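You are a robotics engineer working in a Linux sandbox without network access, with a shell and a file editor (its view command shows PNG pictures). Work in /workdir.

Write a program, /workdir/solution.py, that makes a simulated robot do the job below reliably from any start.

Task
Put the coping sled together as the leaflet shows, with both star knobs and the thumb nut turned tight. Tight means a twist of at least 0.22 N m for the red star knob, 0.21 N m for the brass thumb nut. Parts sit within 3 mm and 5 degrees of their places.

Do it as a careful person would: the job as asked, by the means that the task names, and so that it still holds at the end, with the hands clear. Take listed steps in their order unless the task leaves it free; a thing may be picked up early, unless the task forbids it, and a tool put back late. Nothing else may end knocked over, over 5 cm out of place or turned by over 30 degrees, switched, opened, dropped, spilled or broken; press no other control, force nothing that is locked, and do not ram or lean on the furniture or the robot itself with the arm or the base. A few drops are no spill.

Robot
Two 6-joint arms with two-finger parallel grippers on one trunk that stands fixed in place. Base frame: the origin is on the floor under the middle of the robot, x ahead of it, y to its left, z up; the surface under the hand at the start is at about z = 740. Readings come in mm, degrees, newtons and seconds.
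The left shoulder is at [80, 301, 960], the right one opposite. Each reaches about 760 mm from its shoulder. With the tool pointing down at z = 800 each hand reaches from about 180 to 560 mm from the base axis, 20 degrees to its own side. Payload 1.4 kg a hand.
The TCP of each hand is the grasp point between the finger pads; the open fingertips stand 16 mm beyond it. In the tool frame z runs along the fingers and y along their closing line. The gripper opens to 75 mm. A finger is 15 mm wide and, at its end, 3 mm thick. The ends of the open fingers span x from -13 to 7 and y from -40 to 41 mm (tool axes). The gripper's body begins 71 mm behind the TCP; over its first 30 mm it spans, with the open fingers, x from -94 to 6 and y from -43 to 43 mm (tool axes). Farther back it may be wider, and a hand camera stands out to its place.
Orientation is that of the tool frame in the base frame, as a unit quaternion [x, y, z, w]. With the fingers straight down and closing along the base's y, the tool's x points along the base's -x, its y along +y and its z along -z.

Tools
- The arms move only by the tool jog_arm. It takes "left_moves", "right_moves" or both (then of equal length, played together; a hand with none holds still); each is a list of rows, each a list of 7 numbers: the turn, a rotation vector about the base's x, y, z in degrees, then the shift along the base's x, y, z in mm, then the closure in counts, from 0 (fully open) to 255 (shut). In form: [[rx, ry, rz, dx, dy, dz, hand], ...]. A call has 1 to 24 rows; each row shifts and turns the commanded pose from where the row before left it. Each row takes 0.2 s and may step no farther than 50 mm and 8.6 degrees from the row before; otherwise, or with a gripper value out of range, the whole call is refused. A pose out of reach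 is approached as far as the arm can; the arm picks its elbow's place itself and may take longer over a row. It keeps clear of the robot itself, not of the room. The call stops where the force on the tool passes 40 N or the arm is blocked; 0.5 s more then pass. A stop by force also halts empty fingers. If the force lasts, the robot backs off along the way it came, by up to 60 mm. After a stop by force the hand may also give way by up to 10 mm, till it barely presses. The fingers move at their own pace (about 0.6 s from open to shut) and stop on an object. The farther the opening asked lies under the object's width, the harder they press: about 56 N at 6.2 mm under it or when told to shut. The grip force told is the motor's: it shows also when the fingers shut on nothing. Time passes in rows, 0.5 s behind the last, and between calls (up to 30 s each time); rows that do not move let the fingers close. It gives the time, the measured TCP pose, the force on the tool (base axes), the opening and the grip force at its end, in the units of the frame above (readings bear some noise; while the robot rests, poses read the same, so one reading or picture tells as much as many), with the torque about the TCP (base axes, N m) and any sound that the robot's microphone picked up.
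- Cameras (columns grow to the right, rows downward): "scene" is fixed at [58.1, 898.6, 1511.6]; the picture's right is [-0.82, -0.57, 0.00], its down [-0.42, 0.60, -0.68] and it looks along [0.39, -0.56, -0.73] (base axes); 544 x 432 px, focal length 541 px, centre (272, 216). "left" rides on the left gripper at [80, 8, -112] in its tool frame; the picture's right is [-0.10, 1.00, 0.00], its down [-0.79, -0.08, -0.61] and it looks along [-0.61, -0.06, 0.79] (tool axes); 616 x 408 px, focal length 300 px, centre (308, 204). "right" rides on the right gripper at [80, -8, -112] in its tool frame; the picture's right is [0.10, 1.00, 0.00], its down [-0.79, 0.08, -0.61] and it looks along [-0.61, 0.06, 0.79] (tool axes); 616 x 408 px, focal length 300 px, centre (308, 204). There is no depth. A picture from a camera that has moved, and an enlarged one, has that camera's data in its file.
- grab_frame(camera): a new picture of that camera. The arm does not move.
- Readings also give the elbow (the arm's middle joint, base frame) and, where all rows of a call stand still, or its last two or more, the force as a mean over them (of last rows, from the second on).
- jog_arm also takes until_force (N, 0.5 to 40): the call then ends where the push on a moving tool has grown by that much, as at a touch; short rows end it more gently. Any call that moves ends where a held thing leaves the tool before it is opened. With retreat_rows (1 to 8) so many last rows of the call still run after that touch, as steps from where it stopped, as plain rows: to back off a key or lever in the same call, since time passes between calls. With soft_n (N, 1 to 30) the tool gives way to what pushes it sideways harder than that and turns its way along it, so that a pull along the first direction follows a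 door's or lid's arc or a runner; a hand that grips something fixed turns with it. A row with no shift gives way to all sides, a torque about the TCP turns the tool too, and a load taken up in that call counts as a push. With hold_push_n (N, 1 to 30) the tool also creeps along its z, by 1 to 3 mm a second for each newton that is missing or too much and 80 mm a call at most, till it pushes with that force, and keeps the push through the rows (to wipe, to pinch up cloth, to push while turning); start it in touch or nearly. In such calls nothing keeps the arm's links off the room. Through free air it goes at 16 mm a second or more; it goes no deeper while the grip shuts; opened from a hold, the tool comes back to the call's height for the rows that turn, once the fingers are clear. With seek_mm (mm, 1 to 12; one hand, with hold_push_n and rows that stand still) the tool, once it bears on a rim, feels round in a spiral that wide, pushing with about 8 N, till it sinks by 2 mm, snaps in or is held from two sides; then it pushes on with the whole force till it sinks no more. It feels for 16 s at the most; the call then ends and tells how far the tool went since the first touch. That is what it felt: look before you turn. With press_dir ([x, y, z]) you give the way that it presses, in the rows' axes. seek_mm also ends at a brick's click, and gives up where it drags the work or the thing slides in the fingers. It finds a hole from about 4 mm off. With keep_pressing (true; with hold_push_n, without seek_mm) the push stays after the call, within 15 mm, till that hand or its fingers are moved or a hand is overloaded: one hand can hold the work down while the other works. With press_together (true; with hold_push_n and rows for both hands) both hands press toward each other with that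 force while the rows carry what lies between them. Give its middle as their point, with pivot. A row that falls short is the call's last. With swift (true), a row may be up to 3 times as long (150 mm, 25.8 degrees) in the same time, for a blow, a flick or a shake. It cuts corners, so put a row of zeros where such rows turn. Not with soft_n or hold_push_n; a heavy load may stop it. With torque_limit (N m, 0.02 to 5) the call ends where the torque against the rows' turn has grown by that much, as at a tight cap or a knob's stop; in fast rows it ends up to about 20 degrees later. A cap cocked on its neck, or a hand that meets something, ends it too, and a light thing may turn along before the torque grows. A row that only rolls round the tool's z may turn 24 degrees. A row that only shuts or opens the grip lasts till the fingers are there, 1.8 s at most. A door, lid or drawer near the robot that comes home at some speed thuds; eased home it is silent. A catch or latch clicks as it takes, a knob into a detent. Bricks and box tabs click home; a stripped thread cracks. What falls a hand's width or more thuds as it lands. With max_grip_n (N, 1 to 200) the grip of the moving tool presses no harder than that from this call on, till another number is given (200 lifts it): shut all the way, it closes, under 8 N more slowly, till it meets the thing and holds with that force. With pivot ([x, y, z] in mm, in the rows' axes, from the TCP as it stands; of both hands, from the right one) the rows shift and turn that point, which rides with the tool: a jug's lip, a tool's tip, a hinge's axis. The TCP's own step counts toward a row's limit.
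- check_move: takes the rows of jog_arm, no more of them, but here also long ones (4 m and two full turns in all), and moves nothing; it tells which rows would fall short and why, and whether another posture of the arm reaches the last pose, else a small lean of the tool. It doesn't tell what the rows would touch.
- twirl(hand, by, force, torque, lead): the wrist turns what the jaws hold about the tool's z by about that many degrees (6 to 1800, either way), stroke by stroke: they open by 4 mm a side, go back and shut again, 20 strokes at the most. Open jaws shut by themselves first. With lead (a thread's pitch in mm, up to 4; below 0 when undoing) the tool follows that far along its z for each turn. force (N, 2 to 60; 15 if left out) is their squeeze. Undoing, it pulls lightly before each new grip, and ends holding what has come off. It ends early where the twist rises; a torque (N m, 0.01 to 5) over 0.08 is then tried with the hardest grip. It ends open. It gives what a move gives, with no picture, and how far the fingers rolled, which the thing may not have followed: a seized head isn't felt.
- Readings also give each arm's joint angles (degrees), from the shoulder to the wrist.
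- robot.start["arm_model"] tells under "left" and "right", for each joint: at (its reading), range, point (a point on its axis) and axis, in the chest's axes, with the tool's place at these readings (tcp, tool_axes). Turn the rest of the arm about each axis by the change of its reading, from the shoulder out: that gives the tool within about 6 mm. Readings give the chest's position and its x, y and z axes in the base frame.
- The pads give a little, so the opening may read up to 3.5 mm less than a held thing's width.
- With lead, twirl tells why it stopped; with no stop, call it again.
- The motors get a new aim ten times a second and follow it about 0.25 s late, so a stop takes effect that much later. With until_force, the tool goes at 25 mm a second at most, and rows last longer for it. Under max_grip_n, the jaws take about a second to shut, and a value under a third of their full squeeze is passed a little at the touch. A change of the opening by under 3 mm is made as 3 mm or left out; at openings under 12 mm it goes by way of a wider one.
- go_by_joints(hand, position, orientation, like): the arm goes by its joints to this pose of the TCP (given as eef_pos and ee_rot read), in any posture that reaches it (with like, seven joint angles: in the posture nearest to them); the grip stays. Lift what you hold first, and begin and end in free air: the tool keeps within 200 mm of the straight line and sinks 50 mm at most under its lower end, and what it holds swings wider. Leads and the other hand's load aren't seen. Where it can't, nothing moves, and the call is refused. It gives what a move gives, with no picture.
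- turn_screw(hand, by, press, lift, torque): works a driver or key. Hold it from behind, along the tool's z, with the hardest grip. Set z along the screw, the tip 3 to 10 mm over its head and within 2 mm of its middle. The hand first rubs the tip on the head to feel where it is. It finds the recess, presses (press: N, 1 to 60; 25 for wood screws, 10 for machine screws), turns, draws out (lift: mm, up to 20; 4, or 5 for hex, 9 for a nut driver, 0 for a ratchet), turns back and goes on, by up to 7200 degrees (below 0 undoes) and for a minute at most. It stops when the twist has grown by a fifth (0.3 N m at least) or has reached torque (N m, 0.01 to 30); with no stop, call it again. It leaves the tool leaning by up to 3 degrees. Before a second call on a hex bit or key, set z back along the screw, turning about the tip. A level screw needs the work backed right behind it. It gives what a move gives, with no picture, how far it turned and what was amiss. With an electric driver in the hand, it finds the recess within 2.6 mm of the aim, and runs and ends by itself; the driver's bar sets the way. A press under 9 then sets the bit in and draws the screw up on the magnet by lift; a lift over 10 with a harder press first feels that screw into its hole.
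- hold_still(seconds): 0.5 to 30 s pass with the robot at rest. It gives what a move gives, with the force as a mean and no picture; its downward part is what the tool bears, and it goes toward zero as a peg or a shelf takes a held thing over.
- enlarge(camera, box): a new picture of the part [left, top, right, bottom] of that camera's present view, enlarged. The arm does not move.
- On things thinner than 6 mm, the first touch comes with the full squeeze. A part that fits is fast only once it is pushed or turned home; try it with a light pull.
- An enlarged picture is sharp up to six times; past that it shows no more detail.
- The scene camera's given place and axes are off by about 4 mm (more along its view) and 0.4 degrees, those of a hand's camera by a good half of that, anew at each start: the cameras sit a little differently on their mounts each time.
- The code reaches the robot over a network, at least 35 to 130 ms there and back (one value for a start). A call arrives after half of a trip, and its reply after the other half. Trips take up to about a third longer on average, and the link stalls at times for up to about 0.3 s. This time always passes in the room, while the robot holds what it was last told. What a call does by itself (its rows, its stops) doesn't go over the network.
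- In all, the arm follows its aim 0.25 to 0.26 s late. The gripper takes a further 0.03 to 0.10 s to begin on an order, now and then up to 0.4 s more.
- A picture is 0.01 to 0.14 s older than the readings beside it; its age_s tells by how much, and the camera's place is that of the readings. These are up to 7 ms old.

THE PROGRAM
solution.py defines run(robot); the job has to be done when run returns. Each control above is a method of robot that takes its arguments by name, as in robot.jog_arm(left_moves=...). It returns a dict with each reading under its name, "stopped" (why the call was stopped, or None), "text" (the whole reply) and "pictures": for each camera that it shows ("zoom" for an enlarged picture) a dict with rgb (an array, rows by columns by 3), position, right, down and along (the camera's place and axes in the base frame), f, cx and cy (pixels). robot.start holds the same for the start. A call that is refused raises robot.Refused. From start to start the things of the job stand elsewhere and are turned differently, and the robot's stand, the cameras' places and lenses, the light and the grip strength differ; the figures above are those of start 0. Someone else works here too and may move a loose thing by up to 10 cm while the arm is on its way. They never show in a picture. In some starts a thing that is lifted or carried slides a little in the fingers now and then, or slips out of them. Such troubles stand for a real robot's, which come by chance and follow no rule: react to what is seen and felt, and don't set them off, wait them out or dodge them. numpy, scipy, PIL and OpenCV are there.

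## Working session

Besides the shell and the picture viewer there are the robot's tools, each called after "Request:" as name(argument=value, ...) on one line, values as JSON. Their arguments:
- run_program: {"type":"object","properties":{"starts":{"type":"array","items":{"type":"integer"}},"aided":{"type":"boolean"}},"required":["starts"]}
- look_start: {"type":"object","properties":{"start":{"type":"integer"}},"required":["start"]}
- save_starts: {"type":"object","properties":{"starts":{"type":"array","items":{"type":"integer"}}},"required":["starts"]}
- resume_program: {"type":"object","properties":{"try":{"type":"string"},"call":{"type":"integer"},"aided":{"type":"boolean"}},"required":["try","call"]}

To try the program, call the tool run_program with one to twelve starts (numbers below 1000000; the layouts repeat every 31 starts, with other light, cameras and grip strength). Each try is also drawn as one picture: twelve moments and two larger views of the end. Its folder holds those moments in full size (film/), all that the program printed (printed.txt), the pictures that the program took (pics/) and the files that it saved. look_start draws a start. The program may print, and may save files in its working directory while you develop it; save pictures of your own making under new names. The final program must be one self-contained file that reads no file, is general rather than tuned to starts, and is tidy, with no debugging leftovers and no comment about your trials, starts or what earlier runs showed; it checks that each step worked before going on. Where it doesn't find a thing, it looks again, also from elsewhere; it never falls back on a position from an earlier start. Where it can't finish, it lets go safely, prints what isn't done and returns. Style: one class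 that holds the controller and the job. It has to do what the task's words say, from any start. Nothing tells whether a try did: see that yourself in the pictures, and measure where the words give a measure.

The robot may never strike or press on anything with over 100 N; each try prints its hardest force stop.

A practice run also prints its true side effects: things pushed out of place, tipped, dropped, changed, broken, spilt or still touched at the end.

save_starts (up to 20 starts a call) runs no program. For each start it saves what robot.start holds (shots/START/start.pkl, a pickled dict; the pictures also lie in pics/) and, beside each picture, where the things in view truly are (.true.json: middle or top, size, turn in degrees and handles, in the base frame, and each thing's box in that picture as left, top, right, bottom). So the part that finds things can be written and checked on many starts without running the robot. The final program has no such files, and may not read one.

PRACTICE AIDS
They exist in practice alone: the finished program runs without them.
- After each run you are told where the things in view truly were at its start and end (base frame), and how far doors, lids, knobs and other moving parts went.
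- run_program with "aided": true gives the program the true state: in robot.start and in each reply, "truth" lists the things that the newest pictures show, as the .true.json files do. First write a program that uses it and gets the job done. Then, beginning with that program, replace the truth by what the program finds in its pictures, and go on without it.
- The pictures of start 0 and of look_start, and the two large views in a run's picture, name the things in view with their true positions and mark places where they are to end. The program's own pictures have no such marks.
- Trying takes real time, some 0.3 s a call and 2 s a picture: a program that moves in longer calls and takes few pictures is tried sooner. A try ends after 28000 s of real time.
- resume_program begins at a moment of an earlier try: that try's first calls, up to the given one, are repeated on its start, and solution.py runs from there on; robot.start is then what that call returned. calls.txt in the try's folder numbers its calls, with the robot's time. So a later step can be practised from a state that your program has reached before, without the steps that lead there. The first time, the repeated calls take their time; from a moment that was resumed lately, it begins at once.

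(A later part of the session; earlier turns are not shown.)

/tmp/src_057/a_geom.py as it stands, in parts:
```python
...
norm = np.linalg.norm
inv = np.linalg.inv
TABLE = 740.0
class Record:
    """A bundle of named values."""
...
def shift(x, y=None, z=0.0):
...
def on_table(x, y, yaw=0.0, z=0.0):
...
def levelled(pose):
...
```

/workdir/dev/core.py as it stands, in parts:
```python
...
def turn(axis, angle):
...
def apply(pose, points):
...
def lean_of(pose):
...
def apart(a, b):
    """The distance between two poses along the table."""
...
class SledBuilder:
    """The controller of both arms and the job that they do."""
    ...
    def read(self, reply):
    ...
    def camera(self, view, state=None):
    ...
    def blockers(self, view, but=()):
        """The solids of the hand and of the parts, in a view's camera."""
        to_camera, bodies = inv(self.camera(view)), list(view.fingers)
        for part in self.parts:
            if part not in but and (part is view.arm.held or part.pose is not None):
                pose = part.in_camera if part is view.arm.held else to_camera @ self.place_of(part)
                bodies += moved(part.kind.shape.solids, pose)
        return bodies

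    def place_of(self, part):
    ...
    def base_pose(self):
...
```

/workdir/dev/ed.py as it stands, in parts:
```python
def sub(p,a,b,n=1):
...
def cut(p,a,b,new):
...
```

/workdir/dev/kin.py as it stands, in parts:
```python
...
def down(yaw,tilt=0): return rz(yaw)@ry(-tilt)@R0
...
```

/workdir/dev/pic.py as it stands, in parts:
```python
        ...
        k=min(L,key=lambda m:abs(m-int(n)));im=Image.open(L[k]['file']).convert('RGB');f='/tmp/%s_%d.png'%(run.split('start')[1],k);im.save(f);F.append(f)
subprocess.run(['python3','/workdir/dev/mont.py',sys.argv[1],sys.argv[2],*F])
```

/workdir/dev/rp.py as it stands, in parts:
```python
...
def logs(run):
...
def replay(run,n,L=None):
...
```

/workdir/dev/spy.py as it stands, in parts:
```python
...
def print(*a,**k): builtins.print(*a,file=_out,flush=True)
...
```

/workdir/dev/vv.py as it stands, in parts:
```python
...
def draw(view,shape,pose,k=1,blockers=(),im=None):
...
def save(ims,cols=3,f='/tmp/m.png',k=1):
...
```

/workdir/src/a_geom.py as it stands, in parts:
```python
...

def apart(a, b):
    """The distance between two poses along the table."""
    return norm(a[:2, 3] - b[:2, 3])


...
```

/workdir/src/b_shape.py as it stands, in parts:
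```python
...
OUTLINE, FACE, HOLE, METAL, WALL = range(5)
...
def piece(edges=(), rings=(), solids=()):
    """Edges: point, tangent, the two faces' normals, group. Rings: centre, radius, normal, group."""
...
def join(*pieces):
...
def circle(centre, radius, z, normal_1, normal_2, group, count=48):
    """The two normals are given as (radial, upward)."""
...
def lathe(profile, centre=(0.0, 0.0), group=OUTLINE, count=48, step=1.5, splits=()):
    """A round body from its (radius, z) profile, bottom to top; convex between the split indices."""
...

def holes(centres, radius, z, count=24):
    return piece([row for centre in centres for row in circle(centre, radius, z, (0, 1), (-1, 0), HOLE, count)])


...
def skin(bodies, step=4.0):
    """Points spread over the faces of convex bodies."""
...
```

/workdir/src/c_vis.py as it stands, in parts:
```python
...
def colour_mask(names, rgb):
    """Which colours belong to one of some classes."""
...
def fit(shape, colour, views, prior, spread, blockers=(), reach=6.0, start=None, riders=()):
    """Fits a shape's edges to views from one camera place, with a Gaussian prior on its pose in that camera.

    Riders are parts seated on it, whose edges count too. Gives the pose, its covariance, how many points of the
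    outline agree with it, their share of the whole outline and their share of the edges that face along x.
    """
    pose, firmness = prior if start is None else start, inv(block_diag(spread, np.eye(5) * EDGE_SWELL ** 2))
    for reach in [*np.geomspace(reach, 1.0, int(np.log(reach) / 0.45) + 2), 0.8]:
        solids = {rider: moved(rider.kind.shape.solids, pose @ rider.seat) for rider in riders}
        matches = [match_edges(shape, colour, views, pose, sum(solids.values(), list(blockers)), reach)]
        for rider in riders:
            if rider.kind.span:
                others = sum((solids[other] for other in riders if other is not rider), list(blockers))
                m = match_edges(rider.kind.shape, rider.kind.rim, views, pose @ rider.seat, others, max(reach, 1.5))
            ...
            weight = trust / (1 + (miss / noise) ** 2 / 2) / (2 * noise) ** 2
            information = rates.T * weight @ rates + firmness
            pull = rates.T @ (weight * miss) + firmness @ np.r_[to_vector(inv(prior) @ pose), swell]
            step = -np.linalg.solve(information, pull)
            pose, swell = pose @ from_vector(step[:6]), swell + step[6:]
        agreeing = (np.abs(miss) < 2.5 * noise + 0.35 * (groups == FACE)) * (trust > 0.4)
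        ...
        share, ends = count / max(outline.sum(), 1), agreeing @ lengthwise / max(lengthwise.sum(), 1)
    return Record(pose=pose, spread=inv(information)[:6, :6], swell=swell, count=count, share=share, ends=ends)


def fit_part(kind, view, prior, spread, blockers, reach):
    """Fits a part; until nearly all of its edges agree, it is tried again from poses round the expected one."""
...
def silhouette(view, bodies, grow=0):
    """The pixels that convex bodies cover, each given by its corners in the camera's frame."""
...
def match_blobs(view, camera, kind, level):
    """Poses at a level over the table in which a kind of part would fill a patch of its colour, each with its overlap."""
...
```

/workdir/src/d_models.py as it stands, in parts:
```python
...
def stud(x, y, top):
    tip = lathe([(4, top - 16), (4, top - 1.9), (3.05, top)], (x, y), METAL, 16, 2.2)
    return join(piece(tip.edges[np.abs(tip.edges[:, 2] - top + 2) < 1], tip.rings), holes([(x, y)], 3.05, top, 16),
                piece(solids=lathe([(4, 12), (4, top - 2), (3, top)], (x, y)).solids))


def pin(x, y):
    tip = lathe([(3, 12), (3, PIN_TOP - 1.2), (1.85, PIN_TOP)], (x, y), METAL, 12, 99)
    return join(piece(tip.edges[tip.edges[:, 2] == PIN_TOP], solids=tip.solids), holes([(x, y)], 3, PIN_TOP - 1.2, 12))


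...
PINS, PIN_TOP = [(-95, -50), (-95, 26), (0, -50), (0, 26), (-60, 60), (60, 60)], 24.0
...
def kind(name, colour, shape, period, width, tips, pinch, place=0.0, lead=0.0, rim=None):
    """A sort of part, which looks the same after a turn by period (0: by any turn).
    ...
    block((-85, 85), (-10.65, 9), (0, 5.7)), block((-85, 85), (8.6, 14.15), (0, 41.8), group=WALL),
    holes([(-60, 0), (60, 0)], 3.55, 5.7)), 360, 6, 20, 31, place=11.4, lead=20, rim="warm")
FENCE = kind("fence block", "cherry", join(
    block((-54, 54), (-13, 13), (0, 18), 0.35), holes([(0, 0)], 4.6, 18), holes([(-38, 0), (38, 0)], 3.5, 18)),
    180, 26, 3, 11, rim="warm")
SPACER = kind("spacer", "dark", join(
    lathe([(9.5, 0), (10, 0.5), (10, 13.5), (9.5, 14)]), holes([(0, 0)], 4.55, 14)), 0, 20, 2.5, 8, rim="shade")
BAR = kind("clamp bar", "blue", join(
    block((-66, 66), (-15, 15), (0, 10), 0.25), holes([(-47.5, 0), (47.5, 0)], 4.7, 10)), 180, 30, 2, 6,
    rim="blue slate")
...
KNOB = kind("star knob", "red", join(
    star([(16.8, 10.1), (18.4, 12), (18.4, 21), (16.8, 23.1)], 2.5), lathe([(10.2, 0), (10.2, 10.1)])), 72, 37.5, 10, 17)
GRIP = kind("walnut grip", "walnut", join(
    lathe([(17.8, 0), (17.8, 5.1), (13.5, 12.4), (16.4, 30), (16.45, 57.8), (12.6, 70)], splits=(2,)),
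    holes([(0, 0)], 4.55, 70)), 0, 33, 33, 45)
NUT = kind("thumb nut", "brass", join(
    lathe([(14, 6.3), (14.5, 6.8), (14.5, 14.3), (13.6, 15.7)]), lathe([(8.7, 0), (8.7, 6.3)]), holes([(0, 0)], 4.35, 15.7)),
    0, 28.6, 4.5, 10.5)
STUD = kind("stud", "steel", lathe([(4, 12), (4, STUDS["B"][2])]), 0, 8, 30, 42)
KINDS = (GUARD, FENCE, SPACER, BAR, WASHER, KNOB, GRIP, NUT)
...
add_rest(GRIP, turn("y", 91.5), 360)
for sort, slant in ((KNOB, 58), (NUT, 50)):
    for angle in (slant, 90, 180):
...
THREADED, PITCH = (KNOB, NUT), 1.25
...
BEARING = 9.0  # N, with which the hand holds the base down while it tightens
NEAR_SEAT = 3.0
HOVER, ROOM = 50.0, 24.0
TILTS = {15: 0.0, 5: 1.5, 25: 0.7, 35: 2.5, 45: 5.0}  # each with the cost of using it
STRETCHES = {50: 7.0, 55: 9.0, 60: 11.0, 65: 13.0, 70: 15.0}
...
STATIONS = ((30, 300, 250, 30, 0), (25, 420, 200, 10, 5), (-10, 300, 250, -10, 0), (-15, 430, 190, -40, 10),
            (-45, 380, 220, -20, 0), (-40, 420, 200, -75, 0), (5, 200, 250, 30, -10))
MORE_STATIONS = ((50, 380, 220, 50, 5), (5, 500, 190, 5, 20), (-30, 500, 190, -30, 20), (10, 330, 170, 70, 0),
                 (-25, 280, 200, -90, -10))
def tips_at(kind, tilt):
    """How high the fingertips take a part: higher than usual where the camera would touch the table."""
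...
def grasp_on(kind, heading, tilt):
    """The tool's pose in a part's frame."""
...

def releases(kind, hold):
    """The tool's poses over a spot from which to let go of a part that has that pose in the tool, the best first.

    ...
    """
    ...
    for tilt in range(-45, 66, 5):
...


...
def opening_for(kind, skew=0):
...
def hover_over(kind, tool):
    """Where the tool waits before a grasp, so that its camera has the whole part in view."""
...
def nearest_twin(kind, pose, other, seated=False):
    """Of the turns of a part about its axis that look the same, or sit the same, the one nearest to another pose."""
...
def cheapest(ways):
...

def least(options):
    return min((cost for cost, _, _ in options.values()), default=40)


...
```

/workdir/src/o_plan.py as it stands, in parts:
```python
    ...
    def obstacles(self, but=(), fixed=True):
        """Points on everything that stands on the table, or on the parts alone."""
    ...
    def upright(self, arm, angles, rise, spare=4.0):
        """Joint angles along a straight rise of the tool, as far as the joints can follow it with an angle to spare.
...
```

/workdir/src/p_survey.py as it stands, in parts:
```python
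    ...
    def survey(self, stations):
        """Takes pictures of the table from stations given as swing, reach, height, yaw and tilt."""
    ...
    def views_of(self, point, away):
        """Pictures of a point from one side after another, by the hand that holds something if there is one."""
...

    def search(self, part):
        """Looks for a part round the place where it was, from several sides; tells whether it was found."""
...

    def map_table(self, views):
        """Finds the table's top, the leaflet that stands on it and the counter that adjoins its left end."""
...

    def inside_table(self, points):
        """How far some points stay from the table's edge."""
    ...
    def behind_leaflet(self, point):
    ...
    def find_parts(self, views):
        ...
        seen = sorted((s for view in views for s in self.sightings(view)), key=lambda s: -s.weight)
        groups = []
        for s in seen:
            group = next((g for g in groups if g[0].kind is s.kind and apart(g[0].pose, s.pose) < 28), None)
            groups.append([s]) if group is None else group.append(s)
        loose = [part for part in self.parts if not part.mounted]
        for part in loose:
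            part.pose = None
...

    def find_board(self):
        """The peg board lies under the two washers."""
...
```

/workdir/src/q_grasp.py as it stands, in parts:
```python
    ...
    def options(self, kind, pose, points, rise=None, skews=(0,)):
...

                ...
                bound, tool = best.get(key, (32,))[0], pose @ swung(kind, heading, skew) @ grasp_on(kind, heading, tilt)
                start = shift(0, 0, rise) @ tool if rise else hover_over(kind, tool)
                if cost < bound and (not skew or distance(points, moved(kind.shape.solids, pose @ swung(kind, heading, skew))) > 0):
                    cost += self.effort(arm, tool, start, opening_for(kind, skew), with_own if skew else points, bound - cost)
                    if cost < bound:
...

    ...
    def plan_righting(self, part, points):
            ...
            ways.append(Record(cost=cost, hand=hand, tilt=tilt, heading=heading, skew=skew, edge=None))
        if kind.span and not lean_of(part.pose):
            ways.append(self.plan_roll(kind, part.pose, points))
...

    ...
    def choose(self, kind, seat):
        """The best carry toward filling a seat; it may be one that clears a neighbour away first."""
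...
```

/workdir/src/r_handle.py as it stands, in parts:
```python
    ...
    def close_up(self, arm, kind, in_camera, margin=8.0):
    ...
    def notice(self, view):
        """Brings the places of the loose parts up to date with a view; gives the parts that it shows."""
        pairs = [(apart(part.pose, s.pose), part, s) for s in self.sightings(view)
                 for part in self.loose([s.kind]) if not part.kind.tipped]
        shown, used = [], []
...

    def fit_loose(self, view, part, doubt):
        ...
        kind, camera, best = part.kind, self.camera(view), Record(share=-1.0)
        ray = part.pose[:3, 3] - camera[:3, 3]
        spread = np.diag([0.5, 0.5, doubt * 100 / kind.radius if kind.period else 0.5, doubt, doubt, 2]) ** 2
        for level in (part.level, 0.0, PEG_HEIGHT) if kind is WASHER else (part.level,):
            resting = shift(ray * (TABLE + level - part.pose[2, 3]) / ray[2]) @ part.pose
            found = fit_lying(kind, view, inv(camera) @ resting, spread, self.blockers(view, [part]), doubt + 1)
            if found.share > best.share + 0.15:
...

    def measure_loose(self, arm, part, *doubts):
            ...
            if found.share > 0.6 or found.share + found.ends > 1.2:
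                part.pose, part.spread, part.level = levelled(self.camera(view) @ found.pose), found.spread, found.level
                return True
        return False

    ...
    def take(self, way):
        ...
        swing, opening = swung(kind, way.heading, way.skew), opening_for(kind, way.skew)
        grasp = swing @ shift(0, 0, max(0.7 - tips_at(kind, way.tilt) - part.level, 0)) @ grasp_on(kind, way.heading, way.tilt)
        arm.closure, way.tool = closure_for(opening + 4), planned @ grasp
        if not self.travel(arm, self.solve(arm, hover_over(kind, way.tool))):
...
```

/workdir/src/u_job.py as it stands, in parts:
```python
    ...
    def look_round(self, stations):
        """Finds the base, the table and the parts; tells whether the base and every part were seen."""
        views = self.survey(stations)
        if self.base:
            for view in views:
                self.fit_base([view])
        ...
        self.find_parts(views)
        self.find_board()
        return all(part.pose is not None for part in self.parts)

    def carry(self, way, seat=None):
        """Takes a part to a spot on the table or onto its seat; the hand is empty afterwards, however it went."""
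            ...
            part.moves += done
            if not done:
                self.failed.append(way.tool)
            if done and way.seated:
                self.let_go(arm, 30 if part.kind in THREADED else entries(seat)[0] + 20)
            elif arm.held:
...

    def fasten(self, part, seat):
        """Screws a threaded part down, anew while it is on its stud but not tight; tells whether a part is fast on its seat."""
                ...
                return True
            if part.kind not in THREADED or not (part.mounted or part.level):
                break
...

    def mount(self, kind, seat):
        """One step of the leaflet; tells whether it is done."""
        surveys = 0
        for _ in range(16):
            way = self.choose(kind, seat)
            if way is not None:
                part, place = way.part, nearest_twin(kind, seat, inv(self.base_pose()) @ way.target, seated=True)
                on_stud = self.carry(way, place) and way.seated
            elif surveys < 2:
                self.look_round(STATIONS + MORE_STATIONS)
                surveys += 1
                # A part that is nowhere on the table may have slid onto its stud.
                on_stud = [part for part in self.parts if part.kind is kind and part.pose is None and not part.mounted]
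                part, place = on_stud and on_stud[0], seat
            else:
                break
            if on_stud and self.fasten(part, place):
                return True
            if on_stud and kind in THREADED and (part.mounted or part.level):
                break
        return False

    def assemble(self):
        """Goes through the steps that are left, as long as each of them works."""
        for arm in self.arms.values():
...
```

```bash
cd /workdir; cat > dev/i1.py <<'E'
from rp import *
import sys
CASES={'059_start0':[(0,'wall',165),(0,'wall',168),(0,'wall',171),(0,'wall',175),(1,'?',178),(1,'?',181),(3,'side',185),(3,'side',188),(3,'side',193),(3,'side',198),(8,'slant',201),(8,'slant',206),(8,'slant',209)],
'059_start3':[(0,'?',199),(0,'?',202),(0,'?',205),(1,'?',208),(1,'?',211),(1,'?',214),(3,'side',221),(3,'side',224),(3,'side',227),(3,'side',232),(8,'up',235),(8,'up',238),(8,'up',241),(9,'?',246),(9,'?',249),(9,'?',252),(10,'side',257),(10,'side',260),(10,'side',263),(11,'?',268),(11,'?',271),(11,'?',274)]}
def filled(view,kind,pose,hidden):
    cover=silhouette(view,[apply(pose,b.points) for b in kind.shape.solids]);mask=colour_mask(kind.rim,view.image)
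    mask=cv2.morphologyEx(mask.astype(np.uint8),cv2.MORPH_CLOSE,np.ones((5,5)))>0
    return (cover&mask&~hidden).sum()/max(((cover|mask)&~hidden).sum(),1)
ims=[]
for run,cases in CASES.items():
  L=logs(run)
  for i,tag,n in cases:
    S,v=replay(run,n,L);_,z=replay(run,n+1,L);z.arm=v.arm;part=S.parts[i];place=part.pose;up=part.kind.upright;part.pose=None;cam=S.camera(v);t=time.time()
    v.hand=v.hand|silhouette(v,[b.points for b in S.blockers(v)],3);bl=S.blockers(z);hid=z.hand|silhouette(z,[b.points for b in bl],3)
    M=[(o-apart(p,place)/500,k,p) for k in up.rests for o,p in match_blobs(v,cam,k,0) if apart(p,place)<150]
    if not M: print(run,n,up.name,tag,'no patch');continue
    first=max(M,key=lambda m:m[0]);out=[];B=[]
    for k in up.rests:
        m=max([m for m in M if m[1] is k and apart(m[2],first[2])<25],key=lambda m:m[0],default=None)
        pose=(m or first)[2];best=None
        for yaw in range(0,k.period or 1,180 if k.span else 45):
            sp=np.diag([5,5,15 if k.period else .5,6,6,4])**2
            f=fit(k.shape,k.rim,[z],inv(cam)@pose@turn('z',yaw),sp,bl,6);f.iou=filled(z,k,f.pose,hid)
            if best is None or f.share+f.iou>best.share+best.iou: best=f
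        w=cam@best.pose;out.append('%d[%.2f sh %.2f/%.2f iou %.2f l%.0f z%.0f]'%(up.rests.index(k),m[0] if m else 0,best.share,best.ends,best.iou,lean_of(w),w[2,3]-TABLE));B.append((best.share+best.iou,k,best))
    print(run[4:],n,up.name[-5:],tag,' '.join(out),'%.1fs'%(time.time()-t),flush=True)
    _,k,b=max(B,key=lambda b:b[0]);im=draw(z,k.shape,b.pose,1,bl);cv2.putText(im,'%d r%d'%(n,up.rests.index(k)),(5,40),0,1.4,(255,255,255),3);ims.append(im)
save(ims,7,k=.45)
E
dev/py dev/i1.py
```

```text
start0 165 guard wall 0[0.00 sh 0.72/0.21 iou 0.83 l2 z2] 1[0.70 sh 0.79/0.01 iou 0.85 l1 z2] 0.4s
start0 168 guard wall 0[0.75 sh 0.73/0.02 iou 0.82 l9 z8] 1[0.00 sh 0.36/0.06 iou 0.61 l9 z0] 0.4s
start0 171 guard wall 0[0.79 sh 0.82/0.53 iou 0.89 l1 z2] 1[0.82 sh 1.00/1.00 iou 0.94 l1 z2] 0.4s
start0 175 guard wall 0[0.76 sh 0.75/0.14 iou 0.81 l21 z-4] 1[0.00 sh 0.36/0.10 iou 0.61 l6 z1] 0.4s
start0 178 block ? 0[0.89 sh 1.00/1.00 iou 0.98 l1 z2] 1[0.85 sh 0.85/0.55 iou 0.97 l2 z2] 0.2s
start0 181 block ? 0[0.90 sh 1.00/1.00 iou 0.99 l0 z2] 1[0.73 sh 0.73/0.10 iou 0.90 l22 z-0] 0.2s
start0 185 pacer side 0[0.88 sh 0.83/0.64 iou 0.96 l2 z2] 1[0.88 sh 1.00/1.00 iou 0.99 l0 z3] 0.4s
start0 188 pacer side 0[0.78 sh 0.61/0.32 iou 0.88 l15 z2] 1[0.87 sh 1.00/1.00 iou 0.95 l1 z4] 0.5s
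start0 193 pacer side 0[0.78 sh 0.48/0.39 iou 0.88 l14 z-4] 1[0.88 sh 1.00/1.00 iou 0.98 l0 z0] 0.4s
start0 198 pacer side 0[0.75 sh 0.53/0.69 iou 0.82 l8 z1] 1[0.83 sh 0.88/1.00 iou 0.83 l0 z3] 0.4s
start0 201  knob slant 0[0.77 sh 0.29/0.36 iou 0.81 l16 z3] 1[0.86 sh 0.94/0.93 iou 0.95 l10 z2] 2[0.79 sh 0.58/0.67 iou 0.91 l18 z-2] 3[0.78 sh 0.30/0.36 iou 0.83 l12 z5] 1.7s
start0 206  knob slant 0[0.81 sh 0.43/0.39 iou 0.89 l8 z-1] 1[0.86 sh 0.99/0.99 iou 0.96 l10 z0] 2[0.78 sh 0.29/0.24 iou 0.83 l10 z-3] 3[0.84 sh 0.48/0.52 iou 0.91 l9 z5] 1.5s
start0 209  knob slant 0[0.69 sh 0.28/0.27 iou 0.78 l10 z-3] 1[0.84 sh 0.98/1.00 iou 0.95 l10 z3] 2[0.83 sh 0.68/0.73 iou 0.93 l6 z-1] 3[0.72 sh 0.36/0.38 iou 0.79 l12 z-0] 1.5s
start3 199 guard ? 0[0.67 sh 0.84/0.03 iou 0.82 l0 z0] 1[0.46 sh 0.12/0.38 iou 0.58 l8 z-1] 0.4s
start3 202 guard ? 0[0.72 sh 0.76/0.55 iou 0.73 l2 z1] 1[0.00 sh 0.13/0.52 iou 0.45 l4 z2] 0.4s
start3 205 guard ? 0[0.75 sh 0.99/0.95 iou 0.78 l1 z1] 1[0.50 sh 0.08/0.07 iou 0.52 l8 z5] 0.4s
start3 208 block ? 0[0.84 sh 1.00/1.00 iou 0.60 l0 z2] 1[0.87 sh 0.78/0.31 iou 0.59 l21 z-1] 0.2s
start3 211 block ? 0[0.87 sh 1.00/1.00 iou 0.75 l1 z2] 1[0.88 sh 0.78/0.20 iou 0.73 l16 z4] 0.2s
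start3 214 block ? 0[0.86 sh 1.00/1.00 iou 0.52 l1 z3] 1[0.91 sh 0.82/0.39 iou 0.51 l14 z2] 0.2s
start3 221 pacer side 0[0.83 sh 0.20/0.30 iou 0.54 l1 z-2] 1[0.89 sh 1.00/1.00 iou 0.60 l1 z1] 0.5s
start3 224 pacer side 0[0.79 sh 0.62/0.54 iou 0.61 l15 z-3] 1[0.87 sh 1.00/1.00 iou 0.66 l0 z1] 0.5s
start3 227 pacer side 0[0.85 sh 0.47/0.48 iou 0.59 l7 z2] 1[0.88 sh 1.00/1.00 iou 0.62 l1 z-2] 0.4s
start3 232 pacer side 0[0.78 sh 0.61/0.47 iou 0.78 l15 z0] 1[0.86 sh 1.00/1.00 iou 0.81 l0 z1] 0.4s
start3 235  knob up 0[0.84 sh 0.92/0.94 iou 0.92 l1 z1] 1[0.84 sh 0.68/0.70 iou 0.91 l19 z-3] 2[0.80 sh 0.26/0.26 iou 0.82 l2 z-2] 3[0.91 sh 0.86/0.92 iou 0.93 l3 z7] 1.6s
start3 238  knob up 0[0.86 sh 0.92/0.94 iou 0.92 l1 z1] 1[0.87 sh 0.71/0.75 iou 0.92 l17 z-2] 2[0.80 sh 0.29/0.24 iou 0.83 l21 z4] 3[0.92 sh 0.88/0.87 iou 0.94 l3 z8] 1.5s
start3 241  knob up 0[0.84 sh 0.95/0.97 iou 0.92 l1 z0] 1[0.84 sh 0.60/0.67 iou 0.91 l12 z-3] 2[0.78 sh 0.37/0.35 iou 0.87 l21 z7] 3[0.89 sh 0.87/0.93 iou 0.93 l1 z7] 1.5s
start3 246  knob ? 0[0.49 sh 0.00/0.00 iou 0.00 l0 z0] 1[0.50 sh 0.00/0.00 iou 0.00 l0 z0] 2[0.51 sh 0.00/0.00 iou 0.00 l0 z0] 3[0.53 sh 0.00/0.00 iou 0.00 l0 z0] 1.0s
start3 249  knob ? 0[0.65 sh 0.00/0.00 iou 0.00 l0 z0] 1[0.60 sh 0.00/0.00 iou 0.00 l0 z-0] 2[0.60 sh 0.00/0.00 iou 0.00 l0 z-0] 3[0.64 sh 0.00/0.00 iou 0.00 l0 z-0] 1.0s
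059_start3 252 star knob ? no patch
start3 257  grip side 0[0.00 sh 0.12/0.10 iou 0.32 l3 z2] 1[0.85 sh 0.98/0.99 iou 0.98 l0 z2] 0.7s
start3 260  grip side 0[0.51 sh 0.16/0.10 iou 0.78 l17 z3] 1[0.84 sh 0.99/1.00 iou 0.98 l1 z2] 0.7s
start3 263  grip side 0[0.56 sh 0.25/0.27 iou 0.74 l10 z-3] 1[0.87 sh 1.00/1.00 iou 0.95 l1 z2] 0.7s
059_start3 268 thumb nut ? no patch
start3 271 b nut ? 0[0.00 sh 0.00/0.00 iou 0.00 l0 z0] 1[0.35 sh 0.00/0.00 iou 0.00 l0 z0] 2[0.00 sh 0.00/0.00 iou 0.00 l0 z0] 3[0.00 sh 0.00/0.00 iou 0.00 l0 z0] 0.8s
start3 274 b nut ? 0[0.54 sh 0.71/0.72 iou 0.05 l2 z0] 1[0.74 sh 1.00/1.00 iou 0.07 l4 z-0] 2[0.70 sh 1.00/1.00 iou 0.07 l3 z-0] 3[0.57 sh 0.71/0.71 iou 0.05 l2 z0] 1.2s
```

View /tmp/m.png

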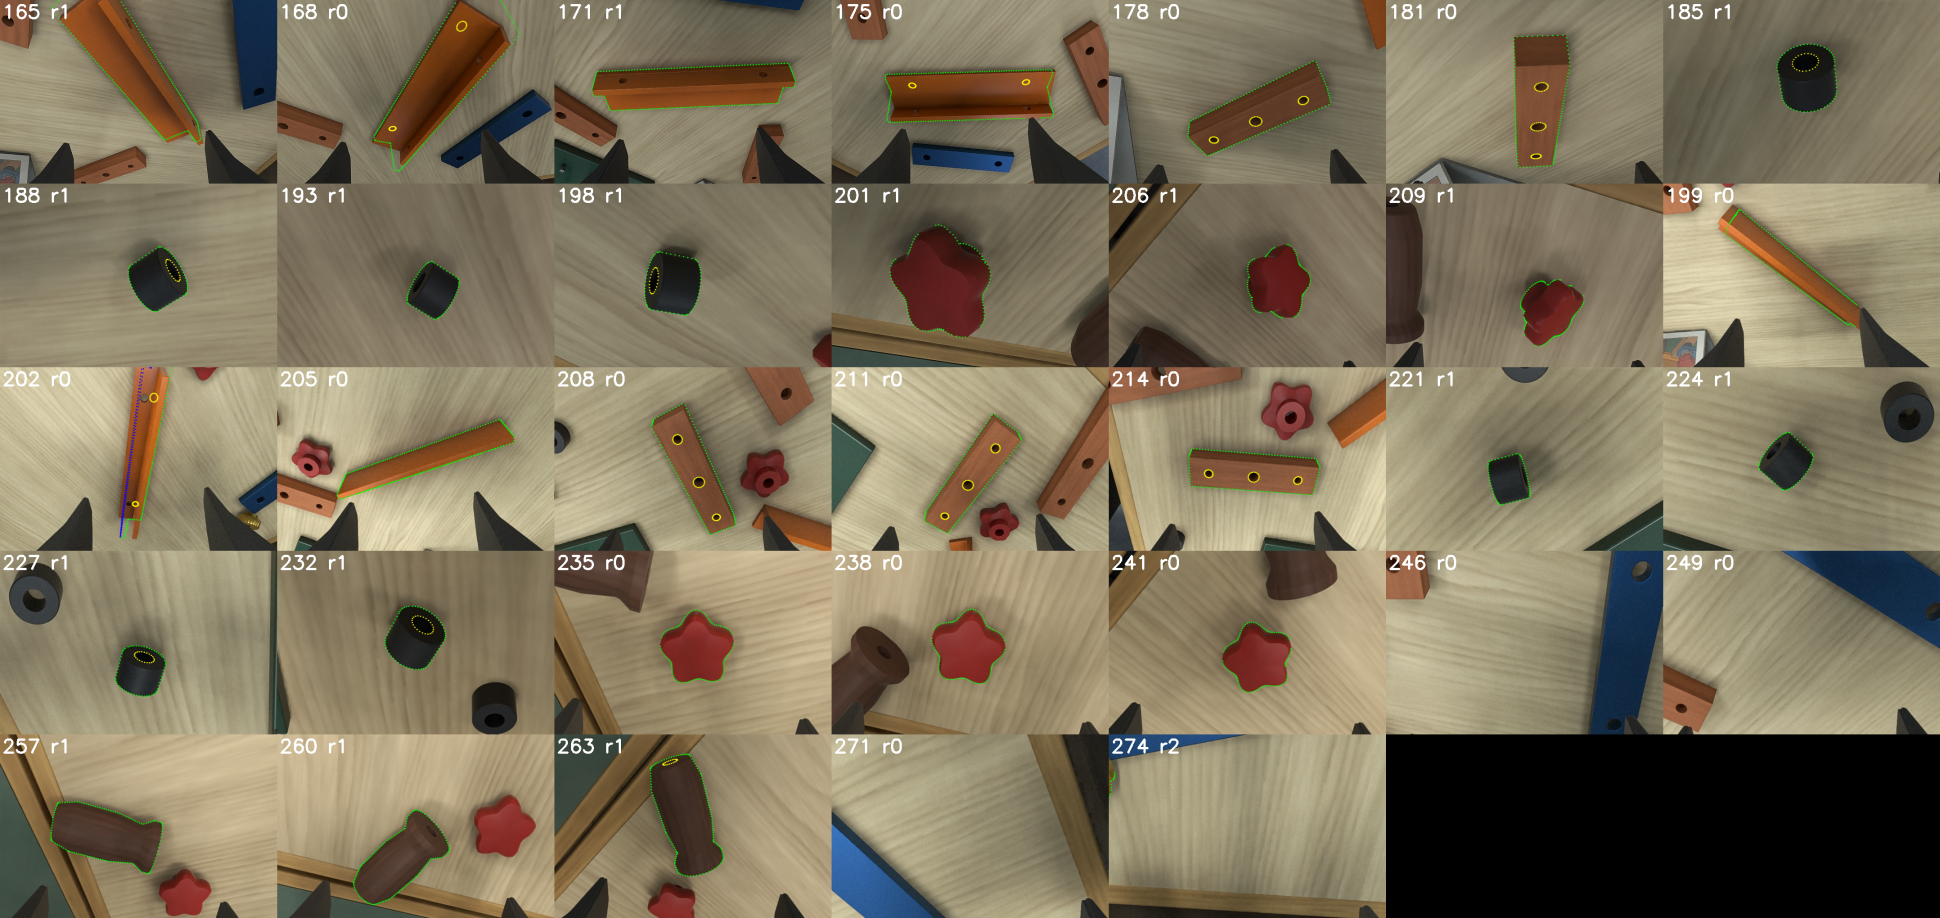

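```bash
cd /workdir; cat > /tmp/e.py <<'E'
import sys;sys.path.insert(0,'/workdir/dev')
from ed import *
sub('src/b_shape.py','''def holes(centres, radius, z, count=24):
    return piece([row for centre in centres for row in circle(centre, radius, z, (0, 1), (-1, 0), HOLE, count)])
''','''def holes(centres, radius, *heights, count=24):
    """The rims of holes; those at height 0 face down."""
    return piece([row for centre, z in product(centres, heights)
                  for row in circle(centre, radius, z, (0, 1 if z else -1), (-1, 0), HOLE, count)])
''')
sub('src/d_models.py','holes([(x, y)], 3.05, top, 16)','holes([(x, y)], 3.05, top, count=16)')
sub('src/d_models.py','holes([(x, y)], 3, PIN_TOP - 1.2, 12)','holes([(x, y)], 3, PIN_TOP - 1.2, count=12)')
sub('src/d_models.py','holes([(-60, 0), (60, 0)], 3.55, 5.7)','holes([(-60, 0), (60, 0)], 3.55, 0, 5.7)')
sub('src/d_models.py','holes([(0, 0)], 4.6, 18), holes([(-38, 0), (38, 0)], 3.5, 18)','holes([(0, 0)], 4.6, 0, 18), holes([(-38, 0), (38, 0)], 3.5, 0, 18)')
sub('src/d_models.py','holes([(0, 0)], 4.55, 14)','holes([(0, 0)], 4.55, 0, 14)')
sub('src/d_models.py','holes([(-47.5, 0), (47.5, 0)], 4.7, 10)','holes([(-47.5, 0), (47.5, 0)], 4.7, 0, 10)')
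sub('src/d_models.py','lathe([(10.2, 0), (10.2, 10.1)])), 72','lathe([(10.2, 0), (10.2, 10.1)]),\n    holes([(0, 0)], 4.35, 0)), 72')
sub('src/d_models.py','holes([(0, 0)], 4.55, 70)','holes([(0, 0)], 4.55, 0, 70)')
sub('src/d_models.py','holes([(0, 0)], 4.35, 15.7)),\n    0,','\n    holes([(0, 0)], 4.35, 0, 15.7)), 0,')
sub('src/d_models.py','(8.7, 6.3)]), \n','(8.7, 6.3)]),\n')
sub('src/c_vis.py','''    outline agree with it, their share of the whole outline and their share of the edges that face along x.
''','''    outline agree with it, and the agreeing share of the outline, of the edges that face along x and of the holes.
''')
sub('src/c_vis.py','''    return Record(pose=pose, spread=inv(information)[:6, :6], swell=swell, count=count, share=share, ends=ends)
''','''    rims = agreeing[groups == HOLE]
    return Record(pose=pose, spread=inv(information)[:6, :6], count=count, share=share, ends=ends,
                  holes=(rims.sum() + 2) / (len(rims) + 4))
''')
cut('src/p_survey.py','    def search(self, part):','    def map_table','''    def floor_under(self, pose):
        """How high over the table that reaches which lies under a place."""
        points = self.obstacles()
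        return points[(norm(points[:, :2] - pose[:2, 3], axis=1) < 4) & (points[:, 2] < pose[2, 3] + 8), 2].max(initial=TABLE) - TABLE

    def recognise(self, view, kind, start):
        """Fits one of the ways in which a part may lie to a close view, from several turns of a pose."""
        camera, blockers, middle, fits = self.camera(view), self.blockers(view), shift(*kind.skin.mean(0)[:2]), []
        spread = np.diag([5, 5, 15 if kind.period else 0.5, 15, 15, 10]) ** 2
        for yaw in range(0, kind.period or 1, 180 if kind.span else 45):
            found = fit_part(kind, view, inv(camera) @ start @ middle @ turn("z", yaw) @ inv(middle), spread, blockers, 6)
            pose = camera @ found.pose
            floor = self.floor_under(pose)
            raised = abs(pose[2, 3] - TABLE - floor)
            if lean_of(pose) < PROPPED and raised < 8:
                pose = levelled(lowered(pose, camera, floor))
            sure = (found.share + found.ends) / 2 + (found.holes - 0.5) / 6 - raised / 100 - lean_of(pose) / 300
            fits.append(Record(kind=kind, pose=pose, sure=sure * (found.count > 25)))
        return max(fits, key=lambda found: found.sure)

    def candidates(self, view, upright, place):
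        """Looks closely at the patches of a part's colour near a place; gives for each how the part would lie there."""
        camera = self.camera(view)
        twins = [apply(inv(camera) @ self.place_of(part), body.points) for part in self.parts
                 if part.kind.upright is upright and part.pose is not None for body in part.kind.shape.solids]
        view.hand = view.hand | silhouette(view, twins, 4)
        patches = [Record(kind=kind, pose=pose, cost=apart(pose, place) / 600 - overlap)
                   for kind in upright.rests for overlap, pose in match_blobs(view, camera, kind, 0)
                   if apart(pose, place) < 220 and self.inside_table(pose[:3, 3]) > -30 and not self.behind_leaflet(pose[:3, 3])]
        for _ in range(min(len(patches), 3)):
            if patches:
                first = cheapest(patches)
                same = [patch for patch in patches if apart(patch.pose, first.pose) < 10 + upright.radius / 2]
                patches = [patch for patch in patches if patch not in same]
                close = self.close_up(view.arm, first.kind, inv(camera) @ first.pose, 16)
                yield max((self.recognise(close, patch.kind, patch.pose) for patch in same), key=lambda found: found.sure)

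    def search(self, part):
        """Looks for a part, however it lies, round the place where it was; tells whether it was found."""
        place, part.pose, upright = on_table(*part.pose[:2, 3]), None, part.kind.upright
        best = Record(kind=upright, pose=None, sure=0.6)
        for view in self.views_of(place[:3, 3], 260):
            self.notice(view)
            for found in self.candidates(view, upright, place):
                best = max(best, found, key=lambda found: found.sure)
                if best.sure > 0.88:
                    break
            if best.sure > 0.88:
                break
        part.kind, part.pose, part.level = best.kind, best.pose, 0.0 if best.pose is None else best.pose[2, 3] - TABLE
        return part.pose is not None

''')
sub('src/a_geom.py','''def apart(a, b):''','''def lowered(pose, camera, level):
    """A pose moved along a camera's line of sight to a level over the table."""
    ray = pose[:3, 3] - camera[:3, 3]
    return shift(ray * (TABLE + level - pose[2, 3]) / ray[2]) @ pose


def apart(a, b):''')
sub('src/d_models.py','NEAR_SEAT = 3.0\n','NEAR_SEAT = 3.0\nPROPPED = 6.0  # a loose part that leans more than this lies against something\n')
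sub('src/r_handle.py','''        ray = part.pose[:3, 3] - camera[:3, 3]
''','')
sub('src/r_handle.py','''            resting = shift(ray * (TABLE + level - part.pose[2, 3]) / ray[2]) @ part.pose
''','''            resting = lowered(part.pose, camera, level)
''')
E
python3 /tmp/e.py; grep -n "swell" src/*.py dev/trace.py | head; cat > dev/i2.py <<'E'
from rp import *
import sys
exec([l for l in open('/workdir/dev/i1.py').read().split('def filled')[0].split('import sys\n')][1])
CASES['059_start3']+=[(9,'down',208),(9,'down',211),(9,'down',214)]
ims=[];_r=SledBuilder.recognise
def rec(S,v,k,st):
    f=_r(S,v,k,st);out.append('%d:%.2f(l%.0f z%.0f a%.0f)'%(k.upright.rests.index(k),f.sure,lean_of(f.pose),f.pose[2,3]-TABLE,lean_of(f.pose@k.frame)));return f
SledBuilder.recognise=rec
for run,cases in CASES.items():
  L=logs(run)
  for i,tag,n in cases:
    if len(sys.argv)>1 and str(i) not in sys.argv[1:]: continue
    S,v=replay(run,n,L);_,z=replay(run,n+1,L);z.arm=v.arm;part=S.parts[i];place=part.pose;up=part.kind.upright;part.pose=None;t=time.time();out=[]
    if tag=='down': place=S.parts[1].pose
    S.close_up=lambda *a:z
    b=next(S.candidates(v,up,place),None)
    print(run[4:],n,up.name[-5:],tag,' '.join(out),'%.1fs'%(time.time()-t),flush=True)
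    if b: im=draw(z,b.kind.shape,inv(S.camera(z))@b.pose,1,S.blockers(z));cv2.putText(im,'%d r%d'%(n,up.rests.index(b.kind)),(5,40),0,1.4,(255,255,255),3);ims.append(im)
save(ims,7,k=.4)
E
dev/py dev/i2.py; cut -c1-250 /tmp/p3_0.txt
```

```text
src/b_shape.py:100:    """A body whose (radius, z) profile swells and shrinks by a depth from lobe to lobe."""
src/c_vis.py:171:        outline, swells, swell = 1.0 * (groups <= FACE), np.eye(5)[groups.astype(int)], np.zeros(5)
src/c_vis.py:173:            miss = (apply(pose, points) * planes).sum(1) + swells @ swell
src/c_vis.py:175:            rates = np.c_[np.radians(np.cross(points, local)), local, swells]
src/c_vis.py:178:            pull = rates.T @ (weight * miss) + firmness @ np.r_[to_vector(inv(prior) @ pose), swell]
src/c_vis.py:180:            pose, swell = pose @ from_vector(step[:6]), swell + step[6:]
start0 165 guard wall 0:0.37(l0 z0 a0) 1:1.06(l0 z0 a90) 3.5s
start0 168 guard wall 0:0.20(l7 z9 a7) 1:1.06(l0 z0 a90) 2.3s
start0 171 guard wall 0:0.65(l0 z0 a0) 1:1.05(l0 z0 a90) 3.4s
start0 175 guard wall 0:0.22(l14 z1 a14) 1:1.03(l0 z0 a90) 2.3s
start0 178 block ? 0:1.06(l0 z0 a0) 1:0.48(l0 z0 a90) 1.1s
start0 181 block ? 0:1.06(l0 z0 a0) 1:0.55(l2 z36 a88) 1.1s
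start0 185 pacer side 0:0.62(l0 z0 a0) 1:1.04(l0 z0 a90) 0.8s
start0 188 pacer side 0:0.35(l15 z3 a15) 1:1.03(l0 z0 a90) 0.6s
start0 193 pacer side 0:0.35(l14 z-11 a14) 1:1.05(l0 z0 a90) 0.6s
start0 198 pacer side 0:0.58(l8 z2 a8) 1:0.99(l0 z0 a90) 0.8s
start0 201  knob slant 0:0.30(l2 z9 a2) 1:0.90(l10 z3 a48) 2:0.42(l19 z-2 a102) 3:0.16(l9 z13 a171) 2.9s
start0 206  knob slant 0:0.39(l8 z-1 a8) 1:0.95(l10 z1 a48) 2:0.17(l9 z6 a94) 3:0.31(l0 z0 a180) 2.4s
start0 209  knob slant 0:0.22(l10 z-17 a10) 1:0.92(l10 z3 a48) 2:0.50(l6 z-3 a92) 3:0.28(l0 z0 a180) 3.2s
start3 199 guard ? 0:0.99(l0 z0 a0) 1:0.00(l10 z-2 a99) 1.7s
start3 202 guard ? 0:1.01(l0 z0 a0) 1:0.49(l9 z8 a97) 3.8s
start3 205 guard ? 0:0.96(l0 z0 a0) 1:0.40(l0 z0 a90) 3.4s
start3 208 block ? 0:1.06(l0 z0 a0) 1:0.26(l10 z21 a99) 1.2s
start3 211 block ? 0:1.06(l0 z0 a0) 1:0.31(l19 z1 a71) 1.2s
start3 214 block ? 0:1.05(l0 z0 a0) 1:0.38(l16 z3 a106) 1.2s
start3 221 pacer side 0:0.00(l7 z-19 a7) 1:1.05(l0 z0 a90) 0.9s
start3 224 pacer side 0:0.49(l15 z-6 a15) 1:1.05(l0 z0 a90) 0.9s
start3 227 pacer side 0:0.45(l7 z4 a7) 1:1.05(l0 z0 a90) 0.8s
start3 232 pacer side 0:0.50(l15 z1 a15) 1:1.06(l0 z0 a90) 1.2s
start3 235  knob up 0:0.91(l0 z0 a0) 1:0.60(l20 z-3 a41) 2:0.26(l7 z-2 a97) 3:0.65(l2 z10 a178) 3.3s
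start3 238  knob up 0:0.92(l0 z0 a0) 1:0.65(l18 z-2 a43) 2:0.26(l10 z2 a97) 3:0.64(l2 z11 a178) 3.3s
start3 241  knob up 0:0.95(l0 z0 a0) 1:0.55(l12 z-4 a48) 2:0.29(l9 z-11 a81) 3:0.68(l1 z9 a179) 3.3s
start3 246  knob ? 0:0.00(l0 z0 a0) 1:0.00(l0 z0 a58) 2:-0.00(l0 z0 a90) 3:-0.00(l0 z0 a180) 0.6s
start3 249  knob ? 0:0.00(l0 z0 a0) 1:0.00(l0 z0 a58) 2:0.00(l0 z0 a90) 3:0.00(l0 z0 a180) 0.6s
start3 252  knob ?  0.1s
start3 257  grip side 1:0.96(l0 z0 a92) 0.7s
start3 260  grip side 0:0.02(l18 z7 a18) 1:1.05(l0 z0 a92) 0.8s
start3 263  grip side 0:0.02(l12 z-11 a12) 1:1.05(l0 z0 a92) 1.0s
start3 268 b nut ? 0:0.00(l0 z2 a0) 1:0.00(l0 z0 a50) 2:0.00(l0 z0 a90) 3:0.00(l0 z0 a180) 3.6s
start3 271 b nut ? 0:-0.00(l0 z1 a0) 1:-0.00(l0 z1 a50) 2:-0.00(l0 z1 a90) 3:0.00(l0 z0 a180) 0.5s
start3 274 b nut ? 0:0.00(l0 z0 a0) 1:0.00(l0 z1 a50) 2:0.00(l0 z1 a90) 3:0.00(l0 z2 a180) 2.4s
start3 208  knob down 0:0.77(l2 z-9 a2) 1:0.67(l0 z0 a58) 2:0.41(l12 z5 a78) 3:0.95(l0 z0 a180) 4.6s
start3 211  knob down 0:0.74(l3 z-11 a3) 1:0.60(l8 z-10 a65) 2:0.57(l11 z-13 a81) 3:1.05(l0 z0 a180) 3.7s
start3 214  knob down 0:0.80(l3 z-12 a3) 1:0.62(l16 z-9 a44) 2:0.32(l5 z10 a89) 3:0.99(l0 z0 a180) 3.5s
0 [439. 272. 268.] 40s | gu:l35:11 bl:l15:3 bl:l15:3 sp:l15:3 sp:l35:8 ba:l15:2 wa:l15:3 wa:l15:3 kn:l15:3(l15/210) kn:l15:3(l15/210) gr:l15:3 nu:r50*:26 nu:l15:3(l15/210)
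2 [586.  46. 281.] 78s gu:l15*:9 SLIDE(-80,140,-0) | gu:l15:5 bl:l15:3 bl:l35k-15:12 sp:l15:3 sp:r15*:9 sp:l15:3 ba:l15:2 wa:l35:8 wa:r15*:8 wa:l15:2 kn:l25:4(l15/210) kn:r35*:14 kn:l15:2(l15/210) gr:r15*:9 gr:l15:3 nu:r35*:13 nu:l15:2(l15/216)
4 [507.  74. 251.] 55s SLIDE(-60,0,12) | gu:l25:5 bl:l15:3 bl:l15:3 sp:l15:3 sp:l15:4 ba:l15:2 wa:r25*:10 wa:l15:2 wa:r25:8 kn:l25:4(l15/210) kn:r25:7(l15/210) gr:r15:3 nu:r15:3(r15/210)
6 [565. 115. 274.] 61s SLIDE(-80,40,-0) | gu:l25*:30 gu:l15k30:11 bl:l15:3 bl:l15:4 sp:l15:3 sp:l35:8 ba:l15:2 wa:l25:4 wa:l35:7 kn:r15*:8 kn:l15:2(l15/210) kn:r15*:9 kn:l15:2(l15/216) gr:r15*:9 gr:l15:3 nu:r35:13(l15/210)
8 [487.  17. 264.] 63s SLIDE(-80,20,0) | gu:l15k42:12 bl:l15:3 bl:l15:6 sp:l15:3 sp:r15:3 ba:l15:2 wa:r25:9 wa:r15:2 kn:r25:9(l15/216) kn:r35:8(r15/210) gr:r15:2 nu:r15:3(r15/210)
```

```bash
cd /workdir; cat > /tmp/e.py <<'E'
import sys;sys.path.insert(0,'/workdir/dev')
from ed import *
sub('src/d_models.py','(KNOB, 58)','(KNOB, 48)')
sub('src/d_models.py','PROPPED = 6.0  # a loose part that leans more than this lies against something\n','')
sub('src/a_geom.py','''def lowered(pose''','''def propped(pose):
    """Whether a part leans so much that it must lie against something."""
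    return lean_of(pose) > 5.5


def lowered(pose''')
sub('src/p_survey.py','if lean_of(pose) < PROPPED and raised < 8:','if not propped(pose) and raised < 8:')
cut('src/p_survey.py','    def candidates(self','    def search(self, part)','''    def patches(self, view, upright):
        """Where the patches of a part's colour in a view would have it lie, in each of its ways."""
        camera = self.camera(view)
        twins = [apply(inv(camera) @ self.place_of(part), body.points) for part in self.parts
                 if part.kind.upright is upright and part.pose is not None for body in part.kind.shape.solids]
        view = Record(**{**vars(view), "hand": view.hand | silhouette(view, twins, 4)})
        return [Record(kind=kind, pose=pose, cost=1 - overlap)
                for kind in upright.rests for overlap, pose in match_blobs(view, camera, kind, 0)
                if self.inside_table(pose[:3, 3]) > -30 and not self.behind_leaflet(pose[:3, 3])]

    def candidates(self, place, upright):
        """Looks closely at the likeliest patches near a place, from one side after another; gives how a part lies in each."""
        for view in self.views_of(place[:3, 3], 260):
            self.notice(view)
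            patches = [patch for patch in self.patches(view, upright) if apart(patch.pose, place) < 220]
            patches.sort(key=lambda patch: patch.cost + apart(patch.pose, place) / 600)
            for group in grouped(patches, 10 + upright.radius / 2)[:3]:
                close = self.close_up(view.arm, group[0].kind, inv(self.camera(view)) @ group[0].pose, 16)
                yield surest(self.recognise(close, patch.kind, patch.pose) for patch in group)

''')
cut('src/p_survey.py','    def search(self, part)','    def map_table','''    def search(self, part):
        """Looks for a part, however it lies, round the place where it was; tells whether it was found."""
        place, part.pose = on_table(*part.pose[:2, 3]), None
        best = Record(kind=part.kind.upright, pose=None, sure=0.6)
        for found in self.candidates(place, best.kind):
            best = surest([best, found])
            if best.sure > 0.88:
                break
        part.kind, part.pose, part.level = best.kind, best.pose, 0.0 if best.pose is None else best.pose[2, 3] - TABLE
        return part.pose is not None

    def recover(self, part, views):
        """Follows up what a survey shows of a part that was lost, and may have fallen."""
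        seen, level, part.pose = part.pose, part.level, None
        patches = sorted((patch for view in views for patch in self.patches(view, part.kind)), key=lambda patch: patch.cost)
        for group in grouped([Record(pose=seen)] * (seen is not None) + patches, 120)[:3]:
            part.pose = group[0].pose
            if self.search(part):
                return
        part.pose, part.level = seen, level

''')
sub('src/p_survey.py','''        return max(fits, key=lambda found: found.sure)
''','''        return surest(fits)
''')
sub('src/p_survey.py','''        groups = []
        for s in seen:
            group = next((g for g in groups if g[0].kind is s.kind and apart(g[0].pose, s.pose) < 28), None)
            groups.append([s]) if group is None else group.append(s)
        loose = [part for part in self.parts if not part.mounted]
''','''        groups = [group for kind in KINDS for group in grouped([s for s in seen if s.kind is kind], 28)]
        loose = [part for part in self.parts if not part.mounted and not fallen(part)]
''')
sub('src/d_models.py','''def least(options):''','''def surest(findings):
    return max(findings, key=lambda found: found.sure)


def grouped(findings, reach):
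    """Findings, the best first, in groups that lie within a reach of their first."""
    groups = []
    for found in findings:
        group = next((group for group in groups if apart(group[0].pose, found.pose) < reach), None)
        if group is None:
            groups.append(group := [])
        group.append(found)
    return groups


def fallen(part):
    return part.pose is not None and (part.kind.tipped or propped(part.pose))


def least(options):''')
sub('src/d_models.py','''def releases(kind, hold):''','''def dip(tool, opening):
    """How far the open fingertips would reach into the table."""
    tips = [(x, side * opening / 2, 15.5) for x in (-6, 6) for side in (-1, 1)]
    return max(TABLE + 0.7 - apply(tool, tips)[:, 2].min(), 0)


def releases(kind, hold):''')
sub('src/q_grasp.py','''                start = shift(0, 0, rise) @ tool if rise else hover_over(kind, tool)
''','''                start = shift(0, 0, rise) @ tool if rise else hover_over(kind, tool)
                cost += 2 * dip(tool, opening_for(kind, skew)) if propped(pose) else 0
''')
sub('src/q_grasp.py','if kind.span and not lean_of(part.pose):','if kind.span and not propped(part.pose):')
sub('src/r_handle.py','''        grasp = swing @ shift(0, 0, max(0.7 - tips_at(kind, way.tilt) - part.level, 0)) @ grasp_on(kind, way.heading, way.tilt)
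''','''        grasp = swing @ grasp_on(kind, way.heading, way.tilt)
        grasp[2, 3] += dip(shift(0, 0, TABLE + part.level - planned[2, 3]) @ planned @ grasp, opening)
''')
sub('src/r_handle.py','for part in self.loose([s.kind]) if not part.kind.tipped]','for part in self.loose([s.kind]) if not fallen(part)]')
sub('src/r_handle.py','''        spread = np.diag([0.5, 0.5, doubt * 100''','''        lean = 4 if propped(part.pose) else 0.5
        spread = np.diag([lean, lean, doubt * 100''')
sub('src/r_handle.py','''                part.pose, part.spread, part.level = levelled(self.camera(view) @ found.pose), found.spread, found.level
''','''                pose = self.camera(view) @ found.pose
                part.pose, part.spread, part.level = pose if propped(part.pose) else levelled(pose), found.spread, found.level
''')
sub('src/u_job.py','''        views = self.survey(stations)
        if self.base:
''','''        views, again = self.survey(stations), self.base
        lost = [part.kind for part in self.parts if part.pose is None]
        if again:
''')
sub('src/u_job.py','''        self.find_board()
''','''        for part in self.parts:
            if again and not part.mounted and (part.pose is None or part.kind in lost):
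                self.recover(part, views)
        self.find_board()
''')
sub('src/u_job.py','''            if not done:
                self.search(part)
        return done
''','''            done = done or self.search(part) and way.seated and self.on_stud(part, seat)
        return done

    def on_stud(self, part, seat):
        return part.pose is not None and not fallen(part) and apart(self.place_of(part), self.base_pose() @ seat) < 4
''')
sub('src/u_job.py','if part.kind not in THREADED or not (part.mounted or part.level):','if part.kind not in THREADED or not self.on_stud(part, seat):')
cut('src/u_job.py','        surveys = 0\n','    def assemble','''        surveys = 0
        for _ in range(16):
            way = self.choose(kind, seat)
            if way is not None:
                part, place = way.part, nearest_twin(kind, seat, inv(self.base_pose()) @ way.target, seated=True)
                placed = self.carry(way, place) and way.seated
            elif surveys < 2:
                self.look_round(STATIONS + MORE_STATIONS)
                surveys += 1
                # A part that is nowhere on the table may have slid onto its stud.
                placed = [part for part in self.parts if part.kind is kind and not part.mounted
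                          and (part.pose is None or self.on_stud(part, seat))]
                part, place = placed and placed[0], seat
            else:
                break
            if placed and self.fasten(part, place):
                return True
            if placed and kind in THREADED and self.on_stud(part, place):
                break
        return False

''')
E
python3 /tmp/e.py; dev/py dev/cks.py 057_start47;  dev/py dev/cks.py 057_start169; dev/py dev/cks.py 057_start161;dev/py dev/cks.py 045_start101; cut -c1-250 /tmp/p3_0.txt | tail -n +6
```

```text
38:slide 51:slide 51:guard 
37:slide 51:slide 51:guard 
37:slide 52:slide 52:guard 152:block 192:block 237:spacer 273:spacer 308:bar 354:washer 390:washer 426:knob 684:knob 928:grip 992:nut 
37:slide 52:slide 52:guard 93:block 129:block 171:spacer 203:spacer 237:bar 285:washer 345:washer 
10 [490. -36. 264.] 88s | bl:l15*:29 gu:l15*:21 gu:r35:14 bl:l15:3 bl:r15:4 sp:l15:4 sp:r15:4 ba:l25:7 wa:r15*:9 wa:l15:3 wa:r15:3 kn:l15:3(l15/192) kn:r15:3(r15/192) gr:r15:3 nu:r15:3(r15/216)
```

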